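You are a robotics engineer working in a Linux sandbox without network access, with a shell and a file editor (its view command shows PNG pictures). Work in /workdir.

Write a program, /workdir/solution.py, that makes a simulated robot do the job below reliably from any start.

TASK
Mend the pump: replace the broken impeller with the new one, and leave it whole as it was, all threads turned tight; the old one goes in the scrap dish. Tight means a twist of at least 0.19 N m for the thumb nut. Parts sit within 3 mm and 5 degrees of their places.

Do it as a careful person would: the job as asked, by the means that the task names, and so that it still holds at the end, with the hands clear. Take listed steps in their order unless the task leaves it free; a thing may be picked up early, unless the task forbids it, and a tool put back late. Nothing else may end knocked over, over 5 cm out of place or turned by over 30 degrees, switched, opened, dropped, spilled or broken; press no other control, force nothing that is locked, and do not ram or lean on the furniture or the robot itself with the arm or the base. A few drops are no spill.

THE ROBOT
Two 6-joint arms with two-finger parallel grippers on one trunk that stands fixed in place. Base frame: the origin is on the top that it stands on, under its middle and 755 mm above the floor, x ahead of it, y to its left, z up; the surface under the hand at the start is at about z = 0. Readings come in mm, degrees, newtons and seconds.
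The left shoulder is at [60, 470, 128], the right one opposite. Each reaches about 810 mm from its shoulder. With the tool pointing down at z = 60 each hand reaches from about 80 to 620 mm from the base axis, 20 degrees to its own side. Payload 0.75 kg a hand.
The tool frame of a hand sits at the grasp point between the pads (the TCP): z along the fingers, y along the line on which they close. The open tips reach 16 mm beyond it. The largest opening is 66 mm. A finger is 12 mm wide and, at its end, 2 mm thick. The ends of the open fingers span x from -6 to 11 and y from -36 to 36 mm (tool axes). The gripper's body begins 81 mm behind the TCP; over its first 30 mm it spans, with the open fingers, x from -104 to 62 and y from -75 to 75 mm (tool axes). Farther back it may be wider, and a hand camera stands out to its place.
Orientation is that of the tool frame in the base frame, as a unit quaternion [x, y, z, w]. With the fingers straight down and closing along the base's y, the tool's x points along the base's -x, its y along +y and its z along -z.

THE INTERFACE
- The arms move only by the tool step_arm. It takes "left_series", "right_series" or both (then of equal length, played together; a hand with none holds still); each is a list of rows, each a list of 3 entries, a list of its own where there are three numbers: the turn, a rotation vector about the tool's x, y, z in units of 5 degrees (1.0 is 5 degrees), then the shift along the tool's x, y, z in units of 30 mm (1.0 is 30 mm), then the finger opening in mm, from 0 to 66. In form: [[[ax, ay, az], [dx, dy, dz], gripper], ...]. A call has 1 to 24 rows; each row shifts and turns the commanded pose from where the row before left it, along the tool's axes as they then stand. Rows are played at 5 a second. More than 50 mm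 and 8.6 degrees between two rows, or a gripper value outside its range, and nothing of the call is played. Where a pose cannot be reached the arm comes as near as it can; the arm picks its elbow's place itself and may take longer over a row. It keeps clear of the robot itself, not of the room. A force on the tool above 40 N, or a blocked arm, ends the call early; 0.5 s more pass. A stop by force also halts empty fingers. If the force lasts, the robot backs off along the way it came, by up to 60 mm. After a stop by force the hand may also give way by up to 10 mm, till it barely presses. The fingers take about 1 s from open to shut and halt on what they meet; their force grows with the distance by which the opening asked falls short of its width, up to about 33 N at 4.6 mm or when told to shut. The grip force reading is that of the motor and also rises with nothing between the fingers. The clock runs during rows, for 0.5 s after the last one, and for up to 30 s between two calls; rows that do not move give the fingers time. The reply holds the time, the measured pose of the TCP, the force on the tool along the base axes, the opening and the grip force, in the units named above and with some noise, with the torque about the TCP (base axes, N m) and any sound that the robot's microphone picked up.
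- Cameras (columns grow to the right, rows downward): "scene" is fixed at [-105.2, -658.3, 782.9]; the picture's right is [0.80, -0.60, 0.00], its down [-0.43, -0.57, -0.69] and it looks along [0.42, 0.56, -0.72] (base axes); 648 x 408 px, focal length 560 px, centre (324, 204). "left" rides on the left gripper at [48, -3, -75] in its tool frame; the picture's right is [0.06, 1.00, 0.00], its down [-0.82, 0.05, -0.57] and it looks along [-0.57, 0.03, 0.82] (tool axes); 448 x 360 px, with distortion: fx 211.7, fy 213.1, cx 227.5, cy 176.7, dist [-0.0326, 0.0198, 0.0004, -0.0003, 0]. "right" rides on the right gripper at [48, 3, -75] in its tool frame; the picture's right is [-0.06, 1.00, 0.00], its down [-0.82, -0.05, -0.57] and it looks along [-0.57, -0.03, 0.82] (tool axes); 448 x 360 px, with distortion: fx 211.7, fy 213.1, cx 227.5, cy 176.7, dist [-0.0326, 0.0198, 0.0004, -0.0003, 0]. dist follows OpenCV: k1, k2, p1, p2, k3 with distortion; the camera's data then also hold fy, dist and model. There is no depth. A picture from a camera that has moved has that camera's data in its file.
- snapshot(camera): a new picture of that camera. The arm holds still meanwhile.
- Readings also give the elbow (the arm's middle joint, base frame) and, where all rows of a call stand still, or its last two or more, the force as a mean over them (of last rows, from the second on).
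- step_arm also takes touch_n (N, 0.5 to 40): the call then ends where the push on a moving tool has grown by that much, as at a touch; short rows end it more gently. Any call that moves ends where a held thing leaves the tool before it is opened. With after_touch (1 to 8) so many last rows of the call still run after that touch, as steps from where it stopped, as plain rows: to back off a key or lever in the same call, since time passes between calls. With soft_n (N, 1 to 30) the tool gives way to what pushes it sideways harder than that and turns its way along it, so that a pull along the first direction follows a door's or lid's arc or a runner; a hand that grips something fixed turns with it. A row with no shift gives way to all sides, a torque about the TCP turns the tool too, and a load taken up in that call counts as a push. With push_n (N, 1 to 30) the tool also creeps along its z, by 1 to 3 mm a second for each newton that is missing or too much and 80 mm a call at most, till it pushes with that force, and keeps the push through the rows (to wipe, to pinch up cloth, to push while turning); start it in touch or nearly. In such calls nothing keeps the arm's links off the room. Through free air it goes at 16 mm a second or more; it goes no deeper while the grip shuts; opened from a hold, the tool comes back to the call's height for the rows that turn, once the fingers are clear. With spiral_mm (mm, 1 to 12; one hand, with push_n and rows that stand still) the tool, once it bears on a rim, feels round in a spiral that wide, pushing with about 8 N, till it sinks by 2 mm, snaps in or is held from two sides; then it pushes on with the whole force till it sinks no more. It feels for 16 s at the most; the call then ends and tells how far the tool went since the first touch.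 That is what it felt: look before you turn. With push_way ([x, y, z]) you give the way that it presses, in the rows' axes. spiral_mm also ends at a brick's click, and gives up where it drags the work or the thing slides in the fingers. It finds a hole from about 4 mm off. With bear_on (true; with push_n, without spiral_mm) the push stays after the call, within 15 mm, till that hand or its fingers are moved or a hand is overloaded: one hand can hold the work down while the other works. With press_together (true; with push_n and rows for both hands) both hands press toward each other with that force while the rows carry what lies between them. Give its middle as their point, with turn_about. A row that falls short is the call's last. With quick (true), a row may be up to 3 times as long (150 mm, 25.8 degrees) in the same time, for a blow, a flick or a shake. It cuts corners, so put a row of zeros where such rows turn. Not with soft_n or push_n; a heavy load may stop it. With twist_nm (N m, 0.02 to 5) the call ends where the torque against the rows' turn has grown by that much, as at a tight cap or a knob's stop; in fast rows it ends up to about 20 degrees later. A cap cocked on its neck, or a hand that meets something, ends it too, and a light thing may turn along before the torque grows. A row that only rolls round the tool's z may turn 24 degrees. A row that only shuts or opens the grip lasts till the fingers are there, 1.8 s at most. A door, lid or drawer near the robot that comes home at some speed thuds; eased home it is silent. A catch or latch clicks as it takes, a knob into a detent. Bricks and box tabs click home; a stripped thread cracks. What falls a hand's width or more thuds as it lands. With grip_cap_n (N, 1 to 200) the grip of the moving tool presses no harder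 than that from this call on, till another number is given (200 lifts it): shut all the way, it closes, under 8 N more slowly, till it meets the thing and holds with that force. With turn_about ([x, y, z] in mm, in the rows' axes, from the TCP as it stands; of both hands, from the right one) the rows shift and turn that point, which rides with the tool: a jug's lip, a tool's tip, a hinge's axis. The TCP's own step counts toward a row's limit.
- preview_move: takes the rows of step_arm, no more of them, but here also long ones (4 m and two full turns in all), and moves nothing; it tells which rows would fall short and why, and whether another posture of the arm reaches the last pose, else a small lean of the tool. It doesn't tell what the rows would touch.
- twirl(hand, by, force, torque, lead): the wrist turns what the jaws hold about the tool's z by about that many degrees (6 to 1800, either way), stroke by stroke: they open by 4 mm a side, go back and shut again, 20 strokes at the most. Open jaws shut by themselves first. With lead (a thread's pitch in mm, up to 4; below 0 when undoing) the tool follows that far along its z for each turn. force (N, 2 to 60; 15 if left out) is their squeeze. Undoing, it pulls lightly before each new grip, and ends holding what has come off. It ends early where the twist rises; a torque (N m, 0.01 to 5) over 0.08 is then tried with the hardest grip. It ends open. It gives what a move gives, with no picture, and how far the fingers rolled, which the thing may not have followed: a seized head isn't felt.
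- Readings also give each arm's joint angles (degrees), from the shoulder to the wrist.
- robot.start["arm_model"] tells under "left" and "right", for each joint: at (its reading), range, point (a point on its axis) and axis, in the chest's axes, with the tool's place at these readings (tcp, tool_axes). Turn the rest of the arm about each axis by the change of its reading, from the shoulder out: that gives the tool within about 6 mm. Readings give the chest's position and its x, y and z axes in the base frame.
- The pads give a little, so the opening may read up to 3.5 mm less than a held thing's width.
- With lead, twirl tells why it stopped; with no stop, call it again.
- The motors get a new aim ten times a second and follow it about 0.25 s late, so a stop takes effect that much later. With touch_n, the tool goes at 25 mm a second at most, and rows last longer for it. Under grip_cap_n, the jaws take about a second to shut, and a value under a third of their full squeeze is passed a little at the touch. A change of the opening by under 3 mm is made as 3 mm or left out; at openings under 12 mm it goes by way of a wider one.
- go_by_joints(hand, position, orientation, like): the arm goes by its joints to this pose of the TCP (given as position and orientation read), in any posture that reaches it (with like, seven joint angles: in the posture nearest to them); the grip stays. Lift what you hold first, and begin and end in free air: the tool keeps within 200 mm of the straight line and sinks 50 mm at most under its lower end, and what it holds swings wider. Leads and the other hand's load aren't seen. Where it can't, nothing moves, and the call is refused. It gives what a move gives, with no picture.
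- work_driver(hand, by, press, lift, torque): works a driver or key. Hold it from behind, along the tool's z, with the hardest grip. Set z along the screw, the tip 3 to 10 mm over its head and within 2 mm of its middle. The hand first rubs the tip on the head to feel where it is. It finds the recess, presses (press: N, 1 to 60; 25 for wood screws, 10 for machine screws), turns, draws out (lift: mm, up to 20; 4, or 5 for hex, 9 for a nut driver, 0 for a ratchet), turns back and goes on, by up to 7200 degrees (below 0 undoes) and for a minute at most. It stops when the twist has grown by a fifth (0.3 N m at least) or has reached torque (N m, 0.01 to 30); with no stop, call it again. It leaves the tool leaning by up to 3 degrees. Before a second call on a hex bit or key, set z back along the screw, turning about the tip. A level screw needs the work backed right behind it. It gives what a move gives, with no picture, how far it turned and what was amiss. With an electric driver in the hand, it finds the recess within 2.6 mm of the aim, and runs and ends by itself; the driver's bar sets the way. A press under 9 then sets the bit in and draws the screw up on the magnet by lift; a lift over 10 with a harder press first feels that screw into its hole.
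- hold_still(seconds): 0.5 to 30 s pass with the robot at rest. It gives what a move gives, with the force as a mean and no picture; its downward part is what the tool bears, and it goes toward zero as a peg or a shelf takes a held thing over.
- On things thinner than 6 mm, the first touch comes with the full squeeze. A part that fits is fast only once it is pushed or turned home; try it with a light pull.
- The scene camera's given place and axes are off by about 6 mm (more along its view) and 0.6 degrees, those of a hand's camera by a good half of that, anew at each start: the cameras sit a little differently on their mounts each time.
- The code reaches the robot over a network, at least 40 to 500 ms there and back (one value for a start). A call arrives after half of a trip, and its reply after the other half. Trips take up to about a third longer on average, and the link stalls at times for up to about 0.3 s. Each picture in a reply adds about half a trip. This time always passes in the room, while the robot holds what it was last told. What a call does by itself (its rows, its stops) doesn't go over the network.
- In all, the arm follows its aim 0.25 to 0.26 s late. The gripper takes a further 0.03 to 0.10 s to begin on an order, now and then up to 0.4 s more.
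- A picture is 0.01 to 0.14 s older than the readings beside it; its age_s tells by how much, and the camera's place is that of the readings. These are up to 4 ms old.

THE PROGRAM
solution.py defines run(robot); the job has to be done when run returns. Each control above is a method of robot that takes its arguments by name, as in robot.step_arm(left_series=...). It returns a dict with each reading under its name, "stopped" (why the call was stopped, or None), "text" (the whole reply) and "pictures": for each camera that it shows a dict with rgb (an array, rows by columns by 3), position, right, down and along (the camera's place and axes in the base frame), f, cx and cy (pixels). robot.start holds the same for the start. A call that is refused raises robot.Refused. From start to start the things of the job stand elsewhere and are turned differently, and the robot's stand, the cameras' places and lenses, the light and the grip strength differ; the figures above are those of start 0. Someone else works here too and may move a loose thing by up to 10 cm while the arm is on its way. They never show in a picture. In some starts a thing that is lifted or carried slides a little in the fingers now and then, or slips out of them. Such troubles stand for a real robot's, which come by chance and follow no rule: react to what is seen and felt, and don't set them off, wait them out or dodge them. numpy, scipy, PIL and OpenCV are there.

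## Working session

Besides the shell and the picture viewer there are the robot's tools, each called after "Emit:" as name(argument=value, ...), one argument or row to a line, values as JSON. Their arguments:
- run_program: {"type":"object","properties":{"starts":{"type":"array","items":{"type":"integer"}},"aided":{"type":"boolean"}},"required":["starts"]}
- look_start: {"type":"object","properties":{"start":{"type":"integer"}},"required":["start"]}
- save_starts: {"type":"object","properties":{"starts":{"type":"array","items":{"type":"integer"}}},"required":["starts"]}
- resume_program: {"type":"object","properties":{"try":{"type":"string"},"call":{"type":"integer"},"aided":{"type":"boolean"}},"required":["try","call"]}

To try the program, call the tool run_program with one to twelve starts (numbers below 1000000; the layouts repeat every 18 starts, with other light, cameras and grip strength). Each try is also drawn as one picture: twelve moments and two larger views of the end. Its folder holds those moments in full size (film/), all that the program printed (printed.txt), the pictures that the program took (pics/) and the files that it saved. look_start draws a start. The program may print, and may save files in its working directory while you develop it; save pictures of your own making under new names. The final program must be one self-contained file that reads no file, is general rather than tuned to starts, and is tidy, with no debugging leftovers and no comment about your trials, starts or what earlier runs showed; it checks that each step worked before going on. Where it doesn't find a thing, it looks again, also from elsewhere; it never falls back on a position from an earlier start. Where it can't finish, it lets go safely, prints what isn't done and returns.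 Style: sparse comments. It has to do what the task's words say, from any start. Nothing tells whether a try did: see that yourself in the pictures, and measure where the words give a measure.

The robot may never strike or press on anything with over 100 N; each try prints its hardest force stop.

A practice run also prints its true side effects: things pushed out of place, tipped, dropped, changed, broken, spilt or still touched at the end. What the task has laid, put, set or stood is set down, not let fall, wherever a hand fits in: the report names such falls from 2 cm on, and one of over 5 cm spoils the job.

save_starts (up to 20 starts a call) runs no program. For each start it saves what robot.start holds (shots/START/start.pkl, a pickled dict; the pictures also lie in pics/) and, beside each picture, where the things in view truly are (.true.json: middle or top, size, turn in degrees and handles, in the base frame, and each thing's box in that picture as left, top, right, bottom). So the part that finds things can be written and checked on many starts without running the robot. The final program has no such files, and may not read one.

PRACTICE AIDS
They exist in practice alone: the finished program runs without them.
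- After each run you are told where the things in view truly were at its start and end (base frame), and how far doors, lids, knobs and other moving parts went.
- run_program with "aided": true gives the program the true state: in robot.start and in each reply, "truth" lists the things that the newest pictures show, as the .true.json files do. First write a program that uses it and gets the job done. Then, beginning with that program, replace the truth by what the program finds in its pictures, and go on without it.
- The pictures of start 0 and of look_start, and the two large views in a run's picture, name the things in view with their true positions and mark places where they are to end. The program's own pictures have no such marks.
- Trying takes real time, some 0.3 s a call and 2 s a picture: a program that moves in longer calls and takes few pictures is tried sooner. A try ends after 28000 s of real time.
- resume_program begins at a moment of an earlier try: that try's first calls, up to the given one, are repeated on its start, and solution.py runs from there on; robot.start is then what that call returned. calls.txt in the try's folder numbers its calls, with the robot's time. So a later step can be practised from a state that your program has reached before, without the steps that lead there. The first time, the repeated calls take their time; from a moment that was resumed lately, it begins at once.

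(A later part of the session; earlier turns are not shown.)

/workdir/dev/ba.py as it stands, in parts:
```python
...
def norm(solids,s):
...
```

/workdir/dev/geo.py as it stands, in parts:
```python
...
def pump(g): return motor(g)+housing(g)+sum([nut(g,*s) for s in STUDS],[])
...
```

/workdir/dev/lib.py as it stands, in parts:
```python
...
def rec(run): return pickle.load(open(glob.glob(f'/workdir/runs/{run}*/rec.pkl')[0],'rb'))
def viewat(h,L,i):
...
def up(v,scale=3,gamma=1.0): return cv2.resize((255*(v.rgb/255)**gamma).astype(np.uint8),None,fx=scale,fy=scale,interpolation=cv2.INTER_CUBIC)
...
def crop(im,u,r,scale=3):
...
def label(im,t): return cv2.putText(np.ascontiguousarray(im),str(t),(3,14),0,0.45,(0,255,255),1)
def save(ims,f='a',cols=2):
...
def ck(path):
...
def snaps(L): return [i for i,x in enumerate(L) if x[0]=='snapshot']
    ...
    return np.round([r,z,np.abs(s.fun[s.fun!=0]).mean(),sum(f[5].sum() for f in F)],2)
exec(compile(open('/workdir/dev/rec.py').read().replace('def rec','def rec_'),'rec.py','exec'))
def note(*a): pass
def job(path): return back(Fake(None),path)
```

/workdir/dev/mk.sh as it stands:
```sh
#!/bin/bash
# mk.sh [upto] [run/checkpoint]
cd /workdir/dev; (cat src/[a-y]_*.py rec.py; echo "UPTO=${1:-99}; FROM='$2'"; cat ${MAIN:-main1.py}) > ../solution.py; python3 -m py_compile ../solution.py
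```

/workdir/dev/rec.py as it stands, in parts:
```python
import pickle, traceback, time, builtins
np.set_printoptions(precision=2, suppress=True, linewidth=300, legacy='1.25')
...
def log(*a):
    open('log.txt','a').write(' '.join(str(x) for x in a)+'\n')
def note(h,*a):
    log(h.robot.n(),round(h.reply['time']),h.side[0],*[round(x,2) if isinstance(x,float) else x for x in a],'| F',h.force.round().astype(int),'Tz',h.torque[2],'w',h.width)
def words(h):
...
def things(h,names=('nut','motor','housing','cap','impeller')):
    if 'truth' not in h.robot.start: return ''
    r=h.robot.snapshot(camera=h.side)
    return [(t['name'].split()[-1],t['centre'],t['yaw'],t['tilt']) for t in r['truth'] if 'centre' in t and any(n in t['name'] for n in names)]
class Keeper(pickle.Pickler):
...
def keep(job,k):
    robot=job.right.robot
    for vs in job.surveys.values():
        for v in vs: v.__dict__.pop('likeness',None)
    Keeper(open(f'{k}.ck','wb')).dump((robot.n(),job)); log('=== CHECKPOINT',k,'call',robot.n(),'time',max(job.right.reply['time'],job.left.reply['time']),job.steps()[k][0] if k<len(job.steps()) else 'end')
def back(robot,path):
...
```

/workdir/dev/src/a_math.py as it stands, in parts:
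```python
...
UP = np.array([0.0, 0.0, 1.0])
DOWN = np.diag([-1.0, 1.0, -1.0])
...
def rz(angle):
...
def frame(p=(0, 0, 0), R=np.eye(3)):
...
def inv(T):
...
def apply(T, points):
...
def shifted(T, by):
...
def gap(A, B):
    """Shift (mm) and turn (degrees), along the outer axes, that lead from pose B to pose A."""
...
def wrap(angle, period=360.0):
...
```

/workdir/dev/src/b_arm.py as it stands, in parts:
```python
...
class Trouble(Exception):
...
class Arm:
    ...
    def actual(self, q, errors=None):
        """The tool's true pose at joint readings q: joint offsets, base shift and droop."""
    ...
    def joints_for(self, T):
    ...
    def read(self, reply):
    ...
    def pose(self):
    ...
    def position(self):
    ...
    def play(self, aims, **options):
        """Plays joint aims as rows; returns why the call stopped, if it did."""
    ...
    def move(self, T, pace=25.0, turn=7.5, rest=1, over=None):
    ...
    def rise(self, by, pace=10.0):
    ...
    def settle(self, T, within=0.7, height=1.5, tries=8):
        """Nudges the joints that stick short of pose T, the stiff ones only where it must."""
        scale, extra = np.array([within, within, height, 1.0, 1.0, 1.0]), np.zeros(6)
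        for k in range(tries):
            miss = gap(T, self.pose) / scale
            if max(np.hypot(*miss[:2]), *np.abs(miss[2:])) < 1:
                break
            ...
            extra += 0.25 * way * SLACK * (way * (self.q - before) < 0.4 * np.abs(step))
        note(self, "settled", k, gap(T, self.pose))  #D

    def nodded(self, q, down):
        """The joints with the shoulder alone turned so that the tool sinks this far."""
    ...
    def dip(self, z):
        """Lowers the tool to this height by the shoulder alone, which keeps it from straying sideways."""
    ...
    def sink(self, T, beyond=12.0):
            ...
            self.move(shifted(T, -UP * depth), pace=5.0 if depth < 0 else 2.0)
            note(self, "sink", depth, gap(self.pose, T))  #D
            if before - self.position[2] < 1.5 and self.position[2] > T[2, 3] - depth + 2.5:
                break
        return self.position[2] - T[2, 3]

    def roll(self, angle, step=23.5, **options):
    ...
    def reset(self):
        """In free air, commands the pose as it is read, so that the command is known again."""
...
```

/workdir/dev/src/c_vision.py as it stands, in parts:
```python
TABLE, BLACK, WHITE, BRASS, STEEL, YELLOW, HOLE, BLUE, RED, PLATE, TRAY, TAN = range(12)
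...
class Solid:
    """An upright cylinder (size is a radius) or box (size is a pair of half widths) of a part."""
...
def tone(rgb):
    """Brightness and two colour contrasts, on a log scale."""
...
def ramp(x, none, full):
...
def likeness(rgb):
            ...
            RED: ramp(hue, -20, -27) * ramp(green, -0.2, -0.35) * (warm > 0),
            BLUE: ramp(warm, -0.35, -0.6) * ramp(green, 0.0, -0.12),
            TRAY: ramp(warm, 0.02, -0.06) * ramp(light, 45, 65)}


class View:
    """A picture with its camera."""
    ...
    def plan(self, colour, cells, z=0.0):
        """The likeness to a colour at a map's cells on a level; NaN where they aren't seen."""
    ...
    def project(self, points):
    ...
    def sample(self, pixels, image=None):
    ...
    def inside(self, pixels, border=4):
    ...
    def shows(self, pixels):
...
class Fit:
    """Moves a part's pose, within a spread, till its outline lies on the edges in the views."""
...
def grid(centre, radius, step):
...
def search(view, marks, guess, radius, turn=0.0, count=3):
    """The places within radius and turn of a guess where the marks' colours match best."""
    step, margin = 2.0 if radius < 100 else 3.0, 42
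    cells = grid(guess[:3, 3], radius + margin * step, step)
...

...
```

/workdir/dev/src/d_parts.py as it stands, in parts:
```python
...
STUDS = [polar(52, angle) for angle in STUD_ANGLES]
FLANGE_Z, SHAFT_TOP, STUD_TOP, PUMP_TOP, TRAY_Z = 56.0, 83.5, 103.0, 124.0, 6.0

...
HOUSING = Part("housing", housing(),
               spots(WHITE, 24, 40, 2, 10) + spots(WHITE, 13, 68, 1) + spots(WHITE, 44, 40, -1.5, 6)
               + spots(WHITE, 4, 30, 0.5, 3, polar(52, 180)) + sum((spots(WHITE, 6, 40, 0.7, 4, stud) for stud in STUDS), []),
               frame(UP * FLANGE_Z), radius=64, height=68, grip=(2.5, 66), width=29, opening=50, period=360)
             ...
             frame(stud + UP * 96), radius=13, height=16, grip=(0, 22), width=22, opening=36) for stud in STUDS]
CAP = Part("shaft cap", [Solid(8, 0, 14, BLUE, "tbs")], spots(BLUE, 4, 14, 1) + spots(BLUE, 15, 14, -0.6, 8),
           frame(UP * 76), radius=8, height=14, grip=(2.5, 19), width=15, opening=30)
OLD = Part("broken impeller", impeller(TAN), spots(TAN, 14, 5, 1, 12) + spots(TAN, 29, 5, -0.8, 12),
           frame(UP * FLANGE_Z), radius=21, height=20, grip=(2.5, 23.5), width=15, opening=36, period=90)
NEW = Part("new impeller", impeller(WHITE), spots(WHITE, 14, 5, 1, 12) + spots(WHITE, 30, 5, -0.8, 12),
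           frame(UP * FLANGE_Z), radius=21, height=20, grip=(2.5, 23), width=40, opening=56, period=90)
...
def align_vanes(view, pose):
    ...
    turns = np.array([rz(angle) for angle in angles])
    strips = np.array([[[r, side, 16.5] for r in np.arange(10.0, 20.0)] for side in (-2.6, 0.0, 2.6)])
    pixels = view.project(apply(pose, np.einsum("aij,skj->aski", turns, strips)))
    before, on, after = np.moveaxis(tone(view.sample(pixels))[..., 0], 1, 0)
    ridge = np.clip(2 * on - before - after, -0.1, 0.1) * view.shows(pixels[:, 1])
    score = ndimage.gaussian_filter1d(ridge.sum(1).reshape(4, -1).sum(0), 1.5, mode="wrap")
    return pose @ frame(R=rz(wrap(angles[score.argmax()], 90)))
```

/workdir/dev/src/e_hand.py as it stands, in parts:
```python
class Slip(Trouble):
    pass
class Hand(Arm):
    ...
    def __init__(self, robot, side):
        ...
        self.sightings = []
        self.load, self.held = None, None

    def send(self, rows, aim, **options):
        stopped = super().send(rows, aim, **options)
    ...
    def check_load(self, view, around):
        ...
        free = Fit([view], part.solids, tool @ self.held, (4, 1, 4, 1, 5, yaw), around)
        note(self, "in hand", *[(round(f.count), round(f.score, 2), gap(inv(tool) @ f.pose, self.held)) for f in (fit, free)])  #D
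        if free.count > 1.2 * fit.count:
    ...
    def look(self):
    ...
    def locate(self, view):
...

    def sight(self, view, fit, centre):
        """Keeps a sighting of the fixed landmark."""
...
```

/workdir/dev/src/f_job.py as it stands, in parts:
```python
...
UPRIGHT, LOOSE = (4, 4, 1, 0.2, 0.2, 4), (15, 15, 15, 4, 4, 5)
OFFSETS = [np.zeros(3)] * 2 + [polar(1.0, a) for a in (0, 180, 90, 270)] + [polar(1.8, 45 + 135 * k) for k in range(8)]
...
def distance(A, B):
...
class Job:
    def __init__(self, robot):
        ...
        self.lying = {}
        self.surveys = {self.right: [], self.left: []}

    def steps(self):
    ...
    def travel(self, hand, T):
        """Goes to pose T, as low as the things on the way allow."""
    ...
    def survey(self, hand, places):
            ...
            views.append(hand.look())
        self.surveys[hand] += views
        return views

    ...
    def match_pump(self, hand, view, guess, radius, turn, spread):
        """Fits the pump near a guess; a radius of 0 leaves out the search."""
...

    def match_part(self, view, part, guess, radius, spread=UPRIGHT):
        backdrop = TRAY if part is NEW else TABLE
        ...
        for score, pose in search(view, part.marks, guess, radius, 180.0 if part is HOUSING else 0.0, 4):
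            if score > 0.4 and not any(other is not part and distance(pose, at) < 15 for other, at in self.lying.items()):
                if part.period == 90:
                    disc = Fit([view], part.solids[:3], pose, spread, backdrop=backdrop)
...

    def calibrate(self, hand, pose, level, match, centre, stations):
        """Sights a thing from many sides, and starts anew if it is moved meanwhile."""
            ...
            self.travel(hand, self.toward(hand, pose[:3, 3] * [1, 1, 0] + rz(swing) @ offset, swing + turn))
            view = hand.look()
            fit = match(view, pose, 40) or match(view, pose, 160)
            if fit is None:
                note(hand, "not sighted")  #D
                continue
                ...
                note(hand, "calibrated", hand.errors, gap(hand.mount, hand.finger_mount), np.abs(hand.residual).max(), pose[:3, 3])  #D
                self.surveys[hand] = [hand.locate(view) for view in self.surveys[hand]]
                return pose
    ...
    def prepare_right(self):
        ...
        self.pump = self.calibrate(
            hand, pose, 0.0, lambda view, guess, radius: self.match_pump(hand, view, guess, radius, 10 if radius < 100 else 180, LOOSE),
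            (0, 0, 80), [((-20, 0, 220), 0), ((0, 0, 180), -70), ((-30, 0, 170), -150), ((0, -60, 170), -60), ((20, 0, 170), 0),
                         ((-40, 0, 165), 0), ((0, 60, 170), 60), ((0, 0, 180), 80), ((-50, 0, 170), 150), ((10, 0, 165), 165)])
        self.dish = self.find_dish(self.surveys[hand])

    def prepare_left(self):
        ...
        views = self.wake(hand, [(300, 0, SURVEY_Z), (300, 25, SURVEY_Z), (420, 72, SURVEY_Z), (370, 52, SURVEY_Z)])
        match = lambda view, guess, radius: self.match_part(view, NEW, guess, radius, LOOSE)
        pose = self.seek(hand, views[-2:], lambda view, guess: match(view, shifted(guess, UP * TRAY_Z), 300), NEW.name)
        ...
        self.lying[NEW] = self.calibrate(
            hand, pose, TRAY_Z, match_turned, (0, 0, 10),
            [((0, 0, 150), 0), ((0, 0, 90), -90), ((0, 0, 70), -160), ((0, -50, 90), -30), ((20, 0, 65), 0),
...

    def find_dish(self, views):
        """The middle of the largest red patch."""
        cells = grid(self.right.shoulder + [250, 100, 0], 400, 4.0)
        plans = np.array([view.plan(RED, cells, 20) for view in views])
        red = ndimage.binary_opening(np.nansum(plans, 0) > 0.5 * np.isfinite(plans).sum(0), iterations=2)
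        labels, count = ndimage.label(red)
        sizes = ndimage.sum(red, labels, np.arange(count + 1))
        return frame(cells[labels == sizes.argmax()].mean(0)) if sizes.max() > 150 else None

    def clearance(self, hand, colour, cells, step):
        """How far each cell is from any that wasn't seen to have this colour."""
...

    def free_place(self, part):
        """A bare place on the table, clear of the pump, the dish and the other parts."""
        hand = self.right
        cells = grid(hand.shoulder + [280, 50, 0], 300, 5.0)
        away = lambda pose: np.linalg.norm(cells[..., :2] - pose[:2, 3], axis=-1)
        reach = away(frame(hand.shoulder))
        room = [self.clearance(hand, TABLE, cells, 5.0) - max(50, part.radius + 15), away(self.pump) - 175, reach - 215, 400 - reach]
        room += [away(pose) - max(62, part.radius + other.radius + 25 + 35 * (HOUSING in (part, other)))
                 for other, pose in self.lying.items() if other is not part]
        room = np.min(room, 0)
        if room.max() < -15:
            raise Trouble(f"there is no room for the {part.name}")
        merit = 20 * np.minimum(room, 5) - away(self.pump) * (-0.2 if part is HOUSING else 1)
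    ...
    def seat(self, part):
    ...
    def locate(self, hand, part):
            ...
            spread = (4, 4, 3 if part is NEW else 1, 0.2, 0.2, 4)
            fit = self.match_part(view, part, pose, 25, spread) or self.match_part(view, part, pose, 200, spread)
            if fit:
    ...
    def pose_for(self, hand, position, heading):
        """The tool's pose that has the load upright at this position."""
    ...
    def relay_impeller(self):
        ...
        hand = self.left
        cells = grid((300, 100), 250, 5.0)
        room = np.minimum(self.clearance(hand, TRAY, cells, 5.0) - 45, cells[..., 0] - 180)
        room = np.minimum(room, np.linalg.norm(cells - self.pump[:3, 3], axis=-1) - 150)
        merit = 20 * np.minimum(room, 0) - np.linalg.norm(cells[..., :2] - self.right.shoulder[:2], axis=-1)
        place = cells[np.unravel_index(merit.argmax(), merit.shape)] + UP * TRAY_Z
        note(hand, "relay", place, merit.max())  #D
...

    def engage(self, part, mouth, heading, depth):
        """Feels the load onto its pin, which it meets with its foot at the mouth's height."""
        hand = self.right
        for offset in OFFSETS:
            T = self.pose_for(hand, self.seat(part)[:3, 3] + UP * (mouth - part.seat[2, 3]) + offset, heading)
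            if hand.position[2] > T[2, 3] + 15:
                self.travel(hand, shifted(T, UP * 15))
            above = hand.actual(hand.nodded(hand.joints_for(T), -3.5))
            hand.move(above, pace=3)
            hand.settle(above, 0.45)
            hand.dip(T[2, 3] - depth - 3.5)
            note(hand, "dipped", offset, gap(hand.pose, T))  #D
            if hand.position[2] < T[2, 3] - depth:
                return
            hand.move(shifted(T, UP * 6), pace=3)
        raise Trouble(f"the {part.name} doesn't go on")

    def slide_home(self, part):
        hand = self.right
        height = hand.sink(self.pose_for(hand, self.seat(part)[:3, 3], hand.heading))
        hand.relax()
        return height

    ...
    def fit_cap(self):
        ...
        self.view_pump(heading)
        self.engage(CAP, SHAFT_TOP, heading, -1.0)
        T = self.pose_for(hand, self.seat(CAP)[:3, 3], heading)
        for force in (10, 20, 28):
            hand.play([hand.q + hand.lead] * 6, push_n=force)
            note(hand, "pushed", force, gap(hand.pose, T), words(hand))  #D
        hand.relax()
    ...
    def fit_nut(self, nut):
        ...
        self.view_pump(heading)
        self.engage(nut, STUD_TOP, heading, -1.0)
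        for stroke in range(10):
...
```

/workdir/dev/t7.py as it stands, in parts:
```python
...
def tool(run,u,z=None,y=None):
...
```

```bash
cd /workdir/dev; sed -i 's/step, margin = 2.0 if radius < 100 else 3.0, 42/step, margin = 2.0 if radius < 100 else 3.0, 48/' src/c_vision.py; sed -n '/CHECKPOINT 6/,$p' ../runs/015_start7/log.txt | cut -c1-175 | grep -v -E '^ |sink -4'
cat > t23.py <<'EOF'
from lib import *
L=rec('015_start1'); last=None; t=0
for i,(n,kw,r) in enumerate(L):
    t=r.get('time',t)
    for x in r.get('truth',[]):
        if 'leaflet' in x['name'] and x['centre']!=last: print(i,n,t,x['centre'],x['yaw']); last=x['centre']
ims=[]
for run,calls in (('015_start1',(255,273,371,373,375,335)),('015_start7',[i for i in snaps(rec('015_start7'))[-2:]])):
    L=rec(run)
    for i in calls:
        i=max(j for j in snaps(L) if j<=i); v=View(list(L[i][2]['pictures'].values())[0]); ims.append(label(up(v,1),i))
save(ims,cols=4)
EOF
python3 t23.py
```

```text
=== CHECKPOINT 6 call 240 time 434.0 take the shaft cap off
243 443 l pump 200 0.79 [-35.33   1.16  -2.2   -0.08   0.36  -0.39] 143.56 | F [-3 14 -1] Tz 0.25 w 66.0
245 445 l pump 249 0.8 [-0.31  0.31  0.3  -0.09  0.08 -0.01] 140.9 | F [-1 -2  6] Tz 0.25 w 66.0
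253 455 l settled 5 [ 0.07  0.48  2.31 -0.35 -0.38  0.16] | F [  3 -12  -6] Tz 0.1 w 0.0
255 458 l sink 0.0 [ 0.74 -1.71 -2.04  0.15  0.17 -0.04] | F [  5 -15  -1] Tz 0.16 w 0.0
256 459 l sink 4.0 [ 0.17 -2.65 -2.21 -0.35  0.01 -0.47] | F [  4 -14   1] Tz 0.28 w 0.0
257 460 l sink 8.0 [ 2.09 -2.84 -2.43 -0.64 -0.75 -0.08] | F [ 1 -2 11] Tz -0.02 w 0.0
258 462 l pressed [ 4.16 -6.63 -2.4  -1.63 -1.71 -0.39] | F [-2  3 15] Tz 0.26 w 0.0
260 467 r pump 339 0.8 [ 0.37  0.11 -0.27 -0.1   0.08 -0.2 ] | F [-12 -13  -5] Tz -0.04 w 66.0
263 471 r settled 1 [0.17 0.99 3.37 0.38 0.05 0.4 ] | F [ 0 -2 -7] Tz 0.01 w 30.1
268 476 r settled 4 [-0.58 -0.18 -0.66  0.21 -0.04  0.46] | F [ 0 -1  0] Tz -0.06 w 30.1
269 477 r take shaft cap [ 2.87 -0.46 19.65] | F [-2 -3  1] Tz -0.01 w 14.6
271 482 r pulled [('motor', [360.0, -113.0, 52.0], -95.0, 0), ('impeller', [291.0, 144.0, 16.0], -151.0, 0), ('housing', [248.0, -629.0, 34.0], -148.0, 0), ('cap', [360.0, -11
277 483 r park shaft cap [ 375.  -389.9    0. ] | F [ 0  0 -8] Tz 0.01 w 14.6
279 502 r in hand (16, 0.55, array([ 0.71, -0.7 ,  0.01, -0.  , -0.05,  0.  ])) (31, 1.0, array([-0.37, -0.84,  2.76, -0.07, -2.78,  0.  ])) | F [12  3  0] Tz -0.03 w 14.6
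281 506 r sink 0.0 [-1.21 -1.18 -2.76 -0.19  0.01 -0.86] | F [-10  -3   3] Tz -0.06 w 14.6
282 507 r sink 4.0 [ 1.07 -0.13 -2.76  0.01 -0.46 -0.86] | F [-6 -2 12] Tz 0.06 w 14.6
283 508 r sink 8.0 [ 1.17 -0.18 -3.27  0.11 -1.15 -0.59] | F [ 3 -1 24] Tz 0.13 w 14.6
=== CHECKPOINT 7 call 286 time 511.8 put the broken impeller in the scrap dish
288 514 r dish [0.99 0.25] | F [ 2  0 -8] Tz -0.08 w 65.7
290 517 r pump 347 0.88 [-0.17  0.06  0.4   0.14 -0.03  0.19] | F [-11 -12  -5] Tz -0.07 w 65.7
290 517 r vanes 28.5 | F [-11 -12  -5] Tz -0.07 w 65.7
293 521 r settled 1 [-1.13  0.54  2.08  0.67 -0.33  0.63] | F [-12 -13  -3] Tz -0.01 w 35.6
Traceback (most recent call last):
<run_path>.Trouble: the broken impeller couldn't be gripped

0 start 0.0 [595.0, -100.0, 133.0] -90.0
378 step_arm 698.1 [667.0, -66.0, 133.0] -74.0
```

View /workdir/pics/a.png

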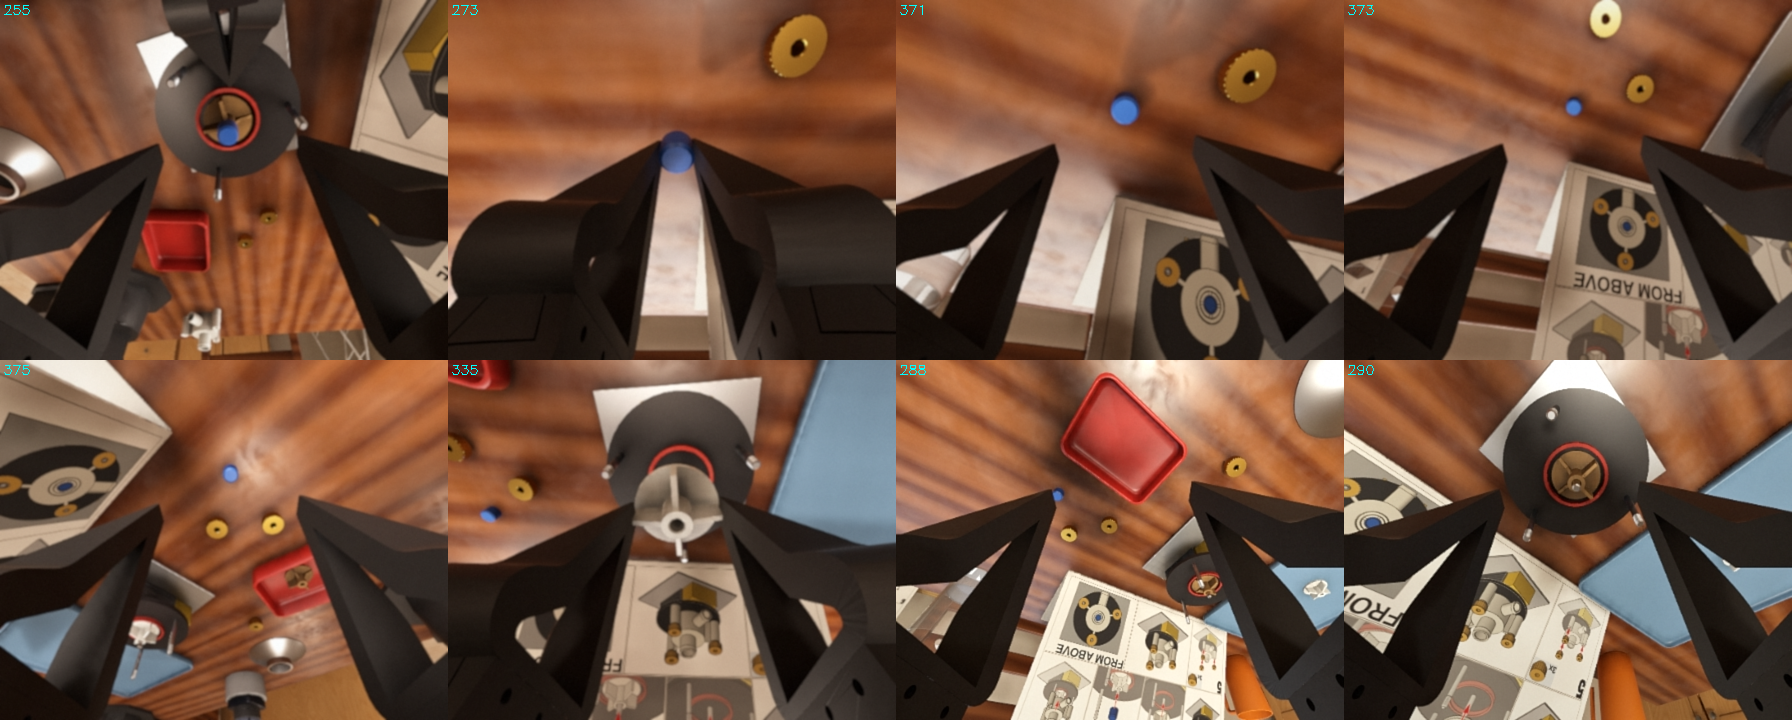

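View /workdir/runs/015_start1/film.png

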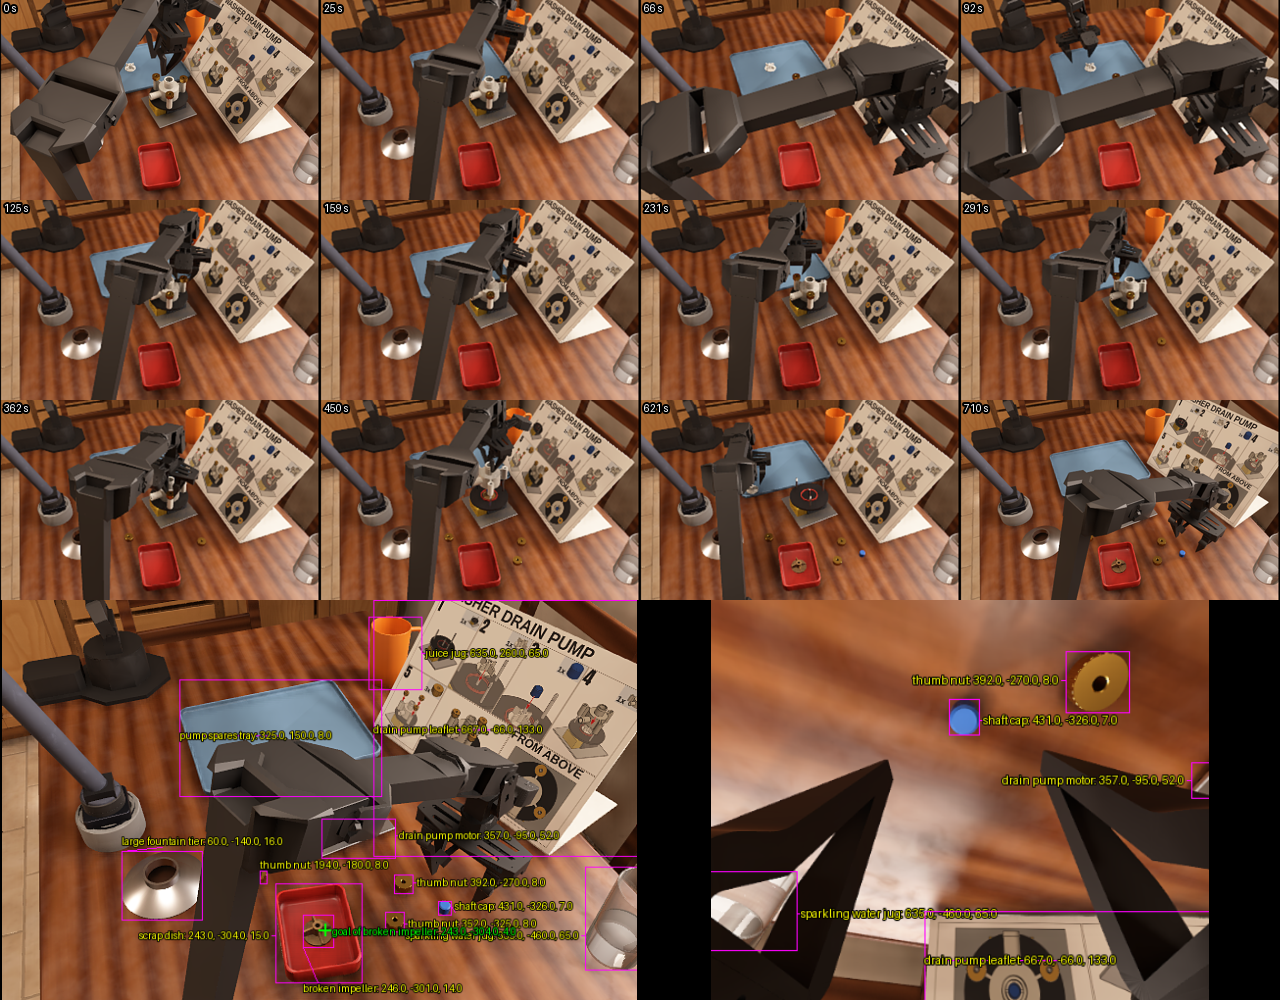

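```bash
cd /workdir/dev; cat > t24.py <<'EOF'
from lib import *
ims=[]
def ridge(view,pose,mode):
    angles = np.arange(0.0, 360.0, 1.5)
    turns = np.array([rz(angle) for angle in angles])
    strips = np.array([[[r, side, 16.5] for r in np.arange(9.0, 19.0)] for side in (-2.2, 0.0, 2.2)])
    pixels = view.project(apply(pose, np.einsum("aij,skj->aski", turns, strips)))
    before, on, after = np.moveaxis(tone(view.sample(pixels))[..., 0], 1, 0)
    if mode==0: r=np.clip(np.minimum(on-before,on-after),0,.05)
    if mode==1: r=np.clip(2*on-before-after,0,.15)
    if mode==2: r=np.clip(on-np.minimum(before,after),0,.1)*(on>np.maximum(before,after)-.01)
    r=r*view.shows(pixels[:,1]); s=ndimage.gaussian_filter1d(r.sum(1).reshape(4,-1).sum(0),2,mode='wrap')
    a=angles[s.argmax()]; far=np.abs(wrap(angles[:60]-a,90))>15
    return wrap(a,90),round(s[far].max()/s.max(),2)
for run,i in (('015_start7',290),('015_start1',284)):
    J=job(run+'/7'); L=rec(run); v=viewat(J.right,L,i); P=J.match_pump(J.right,v,J.pump,0,0,UPRIGHT).pose
    print(run,[ridge(v,P@OLD.seat,m) for m in range(3)]); ims.append(crop(up(v,6),v.project(apply(P,[0,0,66])),40,6))
(h,),m=ck('010_start7/seen'); P=m['P']; L=rec('010')
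for i in snaps(L)[-8:]: v=viewat(h,L,i); print(i,[ridge(v,P@OLD.seat,m) for m in range(3)])
for run,i in (('015_start1',273),('015_start7',279),('015_start1',371),('015_start1',255)):
    J=job(run+'/7'); L=rec(run); v=viewat(J.right,L,i)
    u={273:(228,150),279:(228,150),371:(229,110),255:(228,130)}[i]; ims.append(crop(up(v,8),u,30,8))
save(ims,cols=3)
EOF
python3 t24.py
```

```text
015_start7 [(0.0, 0.38), (0.0, 0.44), (0.0, 0.39)]
015_start1 [(0.0, 0.36), (0.0, 0.48), (0.0, 0.39)]
218 [(-1.5, 0.14), (-3.0, 0.41), (-1.5, 0.27)]
220 [(1.5, 0.47), (1.5, 0.55), (0.0, 0.37)]
222 [(4.5, 0.64), (3.0, 0.62), (4.5, 0.7)]
225 [(1.5, 0.14), (1.5, 0.4), (1.5, 0.23)]
228 [(6.0, 0.32), (3.0, 0.54), (3.0, 0.46)]
231 [(0.0, 0.59), (0.0, 0.69), (0.0, 0.64)]
234 [(1.5, 0.19), (1.5, 0.28), (1.5, 0.31)]
236 [(1.5, 0.11), (1.5, 0.28), (1.5, 0.19)]
```

View /workdir/pics/a.png

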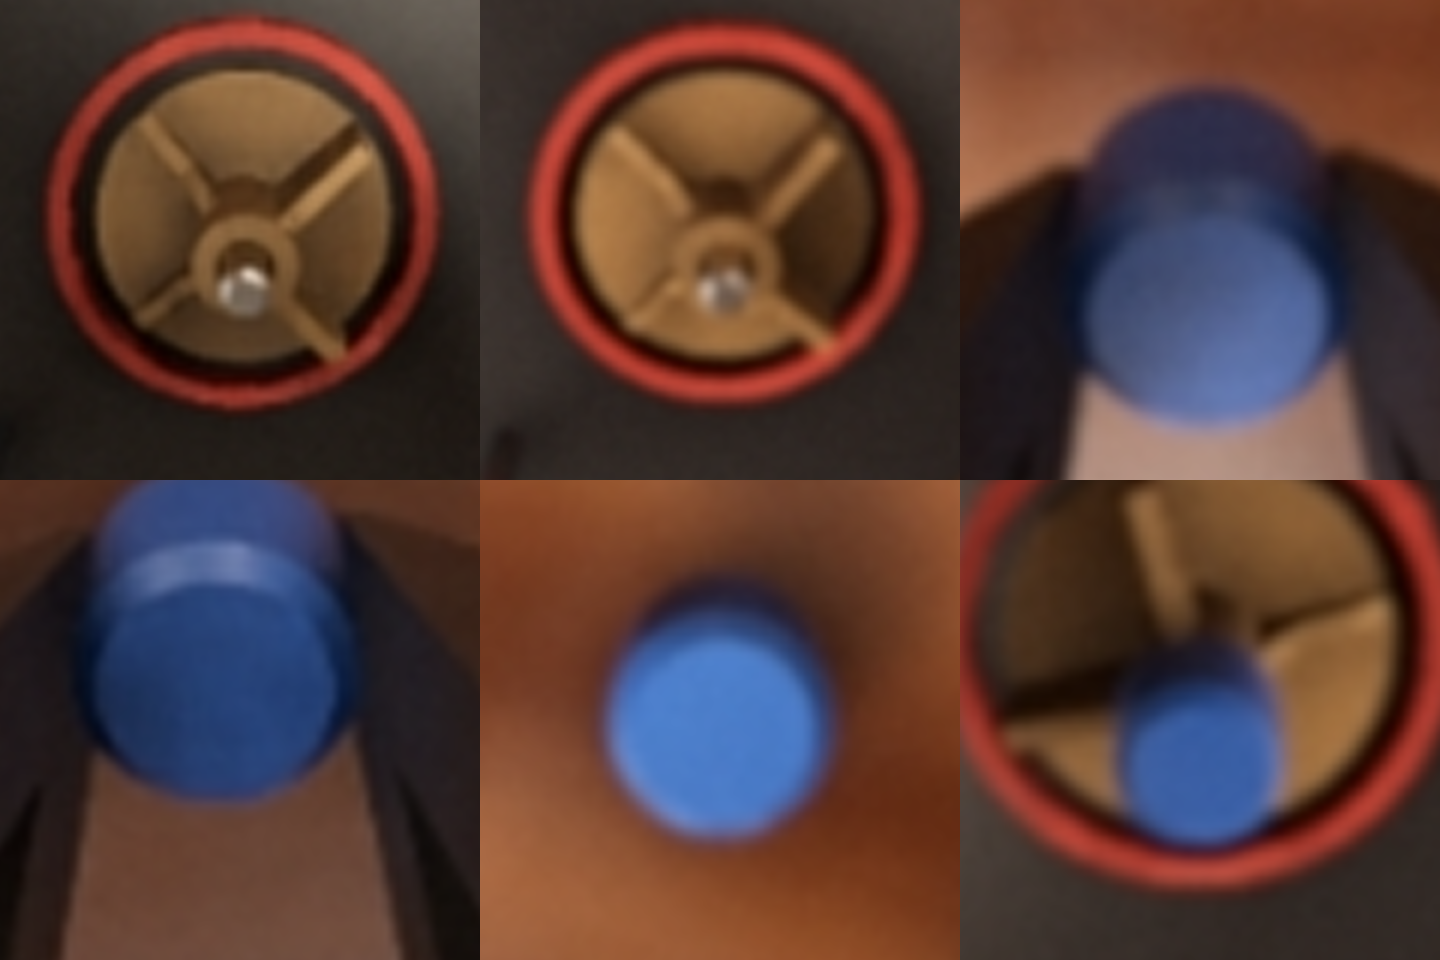

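```bash
cd /workdir/dev; cat > ed.py <<'EOF'
def sub(f,*pairs):
    s=open('/workdir/dev/src/'+f).read()
    for a,b in zip(pairs[::2],pairs[1::2]):
        assert s.count(a)==1,(s.count(a),a)
        s=s.replace(a,b)
    open('/workdir/dev/src/'+f,'w').write(s)
def method(f,name,new):
    s=open('/workdir/dev/src/'+f).read(); a=s.index('    def '+name+'(')
    ends=[e for e in (s.find('\n\n    def ',a),s.find('\n\n    # ',a),s.find('\n\n    @',a),s.find('\n\n\n',a)) if e>0]
    b=min(ends)+1 if ends else len(s)
    if not new: b+=1
    open('/workdir/dev/src/'+f,'w').write(s[:a]+new+s[b:])
EOF
python3 - <<'EOF'
from ed import *
sub('d_parts.py','56.0, 83.5,','56.0, 84.0,','[Solid(8, 0, 14, BLUE, "tbs")]','[Solid(8, 0, 12.7, BLUE, "tbs"), Solid(6.7, 12.7, 14, BLUE, "t")]',
 'np.arange(10.0, 20.0)] for side in (-2.6, 0.0, 2.6)]','np.arange(9.0, 19.0)] for side in (-2.2, 0.0, 2.2)]',
 'np.clip(2 * on - before - after, -0.1, 0.1)','np.clip(on - np.maximum(before, after), 0, 0.05)','sum(0), 1.5, mode','sum(0), 2, mode')
sub('e_hand.py','''        self.load, self.held = None, None
''','''        self.load, self.held = None, None
        self.floor = None
''','''    def sight(self''','''    def map_floor(self, views):
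        """Marks how far each cell lies inside (or, under 0, outside) the bare table and the tray."""
        self.floor = {}
        for colour in (TABLE, TRAY):
            bare = np.nan_to_num([self.locate(view).plan(colour, CELLS) for view in views]).max(0) > 0.5
            bare = ndimage.binary_opening(ndimage.binary_closing(bare), iterations=3)
            self.floor[colour] = CELL * (ndimage.distance_transform_edt(bare) - ndimage.distance_transform_edt(~bare))

    def on_floor(self, pose):
        if self.floor is None:
            return True
        cell = np.unravel_index(cells_from(pose).argmin(), CELLS.shape[:2])
        return max(inside[cell] for inside in self.floor.values()) > -20

    def sight(self''','''class Slip(Trouble):''','''CELL = 5.0
CELLS = grid((300, -150), 600, CELL)


def cells_from(pose):
    return np.linalg.norm(CELLS[..., :2] - pose[:2, 3], axis=-1)


class Slip(Trouble):''')
sub('f_job.py','''        self.surveys = {self.right: [], self.left: []}
''','','''        self.surveys[hand] += views
''','',
'''            if score > 0.4 and not any(other is not part and distance(pose, at) < 15 for other, at in self.lying.items()):
''','''            taken = any(other is not part and distance(pose, at) < 15 for other, at in self.lying.items())
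            if score > 0.4 and hand.on_floor(pose) and not taken:
''','def match_part(self, view,','def match_part(self, hand, view,','self.match_part(view, NEW','self.match_part(hand, view, NEW',
'self.match_part(view, part, pose, 25, spread) or self.match_part(view, part','self.match_part(hand, view, part, pose, 25, spread) or self.match_part(hand, view, part',
'def calibrate(self, hand, pose,','def calibrate(self, hand, views, pose,','''            view = hand.look()
            fit = match(view, pose, 40) or match(view, pose, 160)
''','''            view = hand.look()
            views = views + [view]
            fit = match(view, pose, 40) or match(view, pose, 160)
''','self.surveys[hand] = [hand.locate(view) for view in self.surveys[hand]]','hand.map_floor(views)',
'hand, pose, 0.0, lambda','hand, views, pose, 0.0, lambda','hand, pose, TRAY_Z, match_turned','hand, views, pose, TRAY_Z, match_turned','self.find_dish(self.surveys[hand])','self.find_dish(views)')
method('f_job.py','clearance','')
method('f_job.py','find_dish','''    def find_dish(self, views):
        """The middle of the largest red patch."""
        plans = np.array([view.plan(RED, CELLS, 20) for view in views])
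        red = ndimage.binary_opening(np.nansum(plans, 0) > 0.5 * np.isfinite(plans).sum(0), iterations=2)
        labels, count = ndimage.label(red)
        sizes = ndimage.sum(red, labels, np.arange(count + 1))
        return frame(CELLS[labels == sizes.argmax()].mean(0)) if sizes.max() > 100 else None
''')
method('f_job.py','free_place','''    def free_place(self, part):
        """A bare place on the table, clear of the pump, the dish and the other parts."""
        hand = self.right
        reach = cells_from(frame(hand.shoulder))
        room = [hand.floor[TABLE] - max(50, part.radius + 25), cells_from(self.pump) - 175, reach - 215, 380 - reach]
        room += [cells_from(pose) - (62 if HOUSING not in (part, other) else 125) for other, pose in self.lying.items() if other is not part]
        room = np.min(room, 0)
        if room.max() < -20:
            raise Trouble(f"there is no room for the {part.name}")
        merit = 20 * np.minimum(room, 5) - (np.abs(cells_from(self.pump) - 400) if part is HOUSING else cells_from(self.pump))
        return CELLS[np.unravel_index(merit.argmax(), merit.shape)]
''')
sub('f_job.py','''        cells = grid((300, 100), 250, 5.0)
        room = np.minimum(self.clearance(hand, TRAY, cells, 5.0) - 45, cells[..., 0] - 180)
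        room = np.minimum(room, np.linalg.norm(cells - self.pump[:3, 3], axis=-1) - 150)
        merit = 20 * np.minimum(room, 0) - np.linalg.norm(cells[..., :2] - self.right.shoulder[:2], axis=-1)
        place = cells[np''','''        room = np.min([hand.floor[TRAY] - 45, CELLS[..., 0] - 180, cells_from(self.pump) - 150], 0)
        merit = 20 * np.minimum(room, 0) - cells_from(frame(self.right.shoulder))
        place = CELLS[np''')
method('f_job.py','engage','''    def engage(self, part, mouth, heading, depth):
        """Feels the load onto its pin, which it meets with its foot at the mouth's height."""
        hand = self.right
        for offset in OFFSETS:
            foot = shifted(self.seat(part), UP * (mouth - part.seat[2, 3]))  #D
            T = self.pose_for(hand, self.seat(part)[:3, 3] + UP * (mouth - part.seat[2, 3]) + offset, heading)
            if hand.position[2] > T[2, 3] + 15:
                self.travel(hand, shifted(T, UP * 15))
            above = hand.actual(hand.nodded(hand.joints_for(T), -4.0))
            hand.move(above, pace=3)
            hand.settle(above, 0.45)
            hand.dip(T[2, 3] - depth - 3.5)
            note(hand, "dipped", offset[:2], gap(hand.pose @ hand.held, foot)[:5])  #D
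            if hand.position[2] >= T[2, 3] - depth:
                hand.play([hand.q] * 3, push_n=8, spiral_mm=3)
                note(hand, "spiral", gap(hand.pose @ hand.held, foot)[:5], words(hand))  #D
            if hand.position[2] < T[2, 3] - depth:
                return
            hand.rise(10, pace=3)
            hand.reset()
        raise Trouble(f"the {part.name} doesn't go on")
''')
sub('f_job.py','self.engage(CAP, SHAFT_TOP, heading, -1.0)','self.engage(CAP, SHAFT_TOP, heading, -3.0)','self.engage(nut, STUD_TOP, heading, -1.0)','self.engage(nut, STUD_TOP, heading, -3.0)','hand.dip(T[2, 3] - depth - 3.5)','hand.dip(T[2, 3] - max(depth, 0) - 3.5)',
"note(hand, \"pushed\", force, gap(hand.pose, T), words(hand))","note(hand, \"pushed\", force, gap(hand.pose @ hand.held, self.seat(CAP))[:5], words(hand))","        T = self.pose_for(hand, self.seat(CAP)[:3, 3], heading)\n","")
sub('b_arm.py','''        note(self, "settled", k, gap(T, self.pose))  #D''','''        if k > 5: note(self, "settled", k, gap(T, self.pose))  #D''','''            note(self, "sink", depth, gap(self.pose, T))  #D
''','','''        return self.position[2] - T[2, 3]
''','''        note(self, "sunk", depth, gap(self.pose, T))  #D
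        return self.position[2] - T[2, 3]
''')
sub('e_hand.py','''note(self, "in hand", *[(round(f.count), round(f.score, 2), gap(inv(tool) @ f.pose, self.held)) for f in (fit, free)])''','''note(self, "in hand", part.name, *[x for f in (fit, free) for x in (round(f.count), f.score, gap(inv(tool) @ f.pose, self.held).round(1))])''')
EOF
python3 - <<'EOF'
s=open('/workdir/dev/rec.py').read()
s=s.replace('''    for vs in job.surveys.values():
        for v in vs: v.__dict__.pop('likeness',None)
''','')
s=s.replace("'| F',h.force.round().astype(int),'Tz',h.torque[2],'w',h.width)","f'|Fz {h.force[2]:.0f} Tz {h.torque[2]} w {h.width}')")
s=s.replace("open('log.txt','a').write(' '.join(str(x) for x in a)+'\\n')","open('log.txt','a').write(re.sub(r' +',' ',' '.join(str(x) for x in a)).replace('[ ','[').replace(' ]',']').replace('-0. ','0 ').replace('0. ','0 ')+'\\n')").replace('import pickle,','import re, pickle,')
s=s.replace("(t['name'].split()[-1],t['centre'],t['yaw'],t['tilt'])","' '.join(str(x) for x in (t['name'].split()[-1][:3],*[round(c) for c in t['centre']],round(t['yaw']),t['tilt']))")
s=s.replace("return [' '.join","return '; '.join([' '.join").replace("for n in names)]","for n in names)])")
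open('/workdir/dev/rec.py','w').write(s)
EOF
cat > t25.py <<'EOF'
from lib import *
for run,i,k in (('015_start1',273,264),('015_start7',279,269)):
    J=job(run+'/7'); L=rec(run); h=J.right; v=viewat(h,L,i); held=frame({273:[3.35,0,19.69],279:[2.87,0,19.65]}[i],DOWN); tool=h.actual(v.q)
    for sp in ((1, 0.5, 0.1, 0.1, 0.3, .01),(4, 1, 4, 1, 5, .01),(4, 1, 4, .1, .1, .01)):
        f=Fit([v],CAP.solids,tool@held,sp); print(round(f.count),f.score.round(2),gap(inv(tool)@f.pose,held))
J=job('015_start1/10'); L=rec('015_start1'); v=viewat(J.right,L,371); J.right.floor=None
for z in (0,-4.6):
    f=J.match_part(J.right,v,CAP,shifted(J.lying[CAP],UP*(z-J.lying[CAP][2,3])),25); print(f and (f.count,f.score,f.pose[:3,3]))
EOF
python3 t25.py; ./mk.sh
```

```text
28 1.0 [-0.71 -0.45  0.02 -0.   -0.06 -0.  ]
28 1.0 [-1.65 -0.47  1.83  0.02 -1.04  0.  ]
28 1.0 [-1.73 -0.48  2.15 -0.   -0.   -0.  ]
29 1.0 [ 0.76 -0.71  0.02 -0.   -0.07 -0.  ]
30 1.0 [ 0.32 -0.8   0.91 -0.12 -0.87 -0.  ]
30 1.0 [ 0.24 -0.82  1.27 -0.   -0.   -0.  ]
None
None
```

```bash
cd /workdir/dev; python3 - <<'EOF'
from ed import *
sub('c_vision.py','BLUE: ramp(warm, -0.35, -0.6) * ramp(green, 0.0, -0.12)','BLUE: ramp(warm, -0.25, -0.55)')
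EOF
python3 t25.py | tail -2; ./mk.sh
```

```text
(38.0, 0.8837209302325582, array([ 418.62, -315.7 ,   -0.27]))
(36.0, 0.8372093023255814, array([ 419.98, -315.12,   -4.17]))
```

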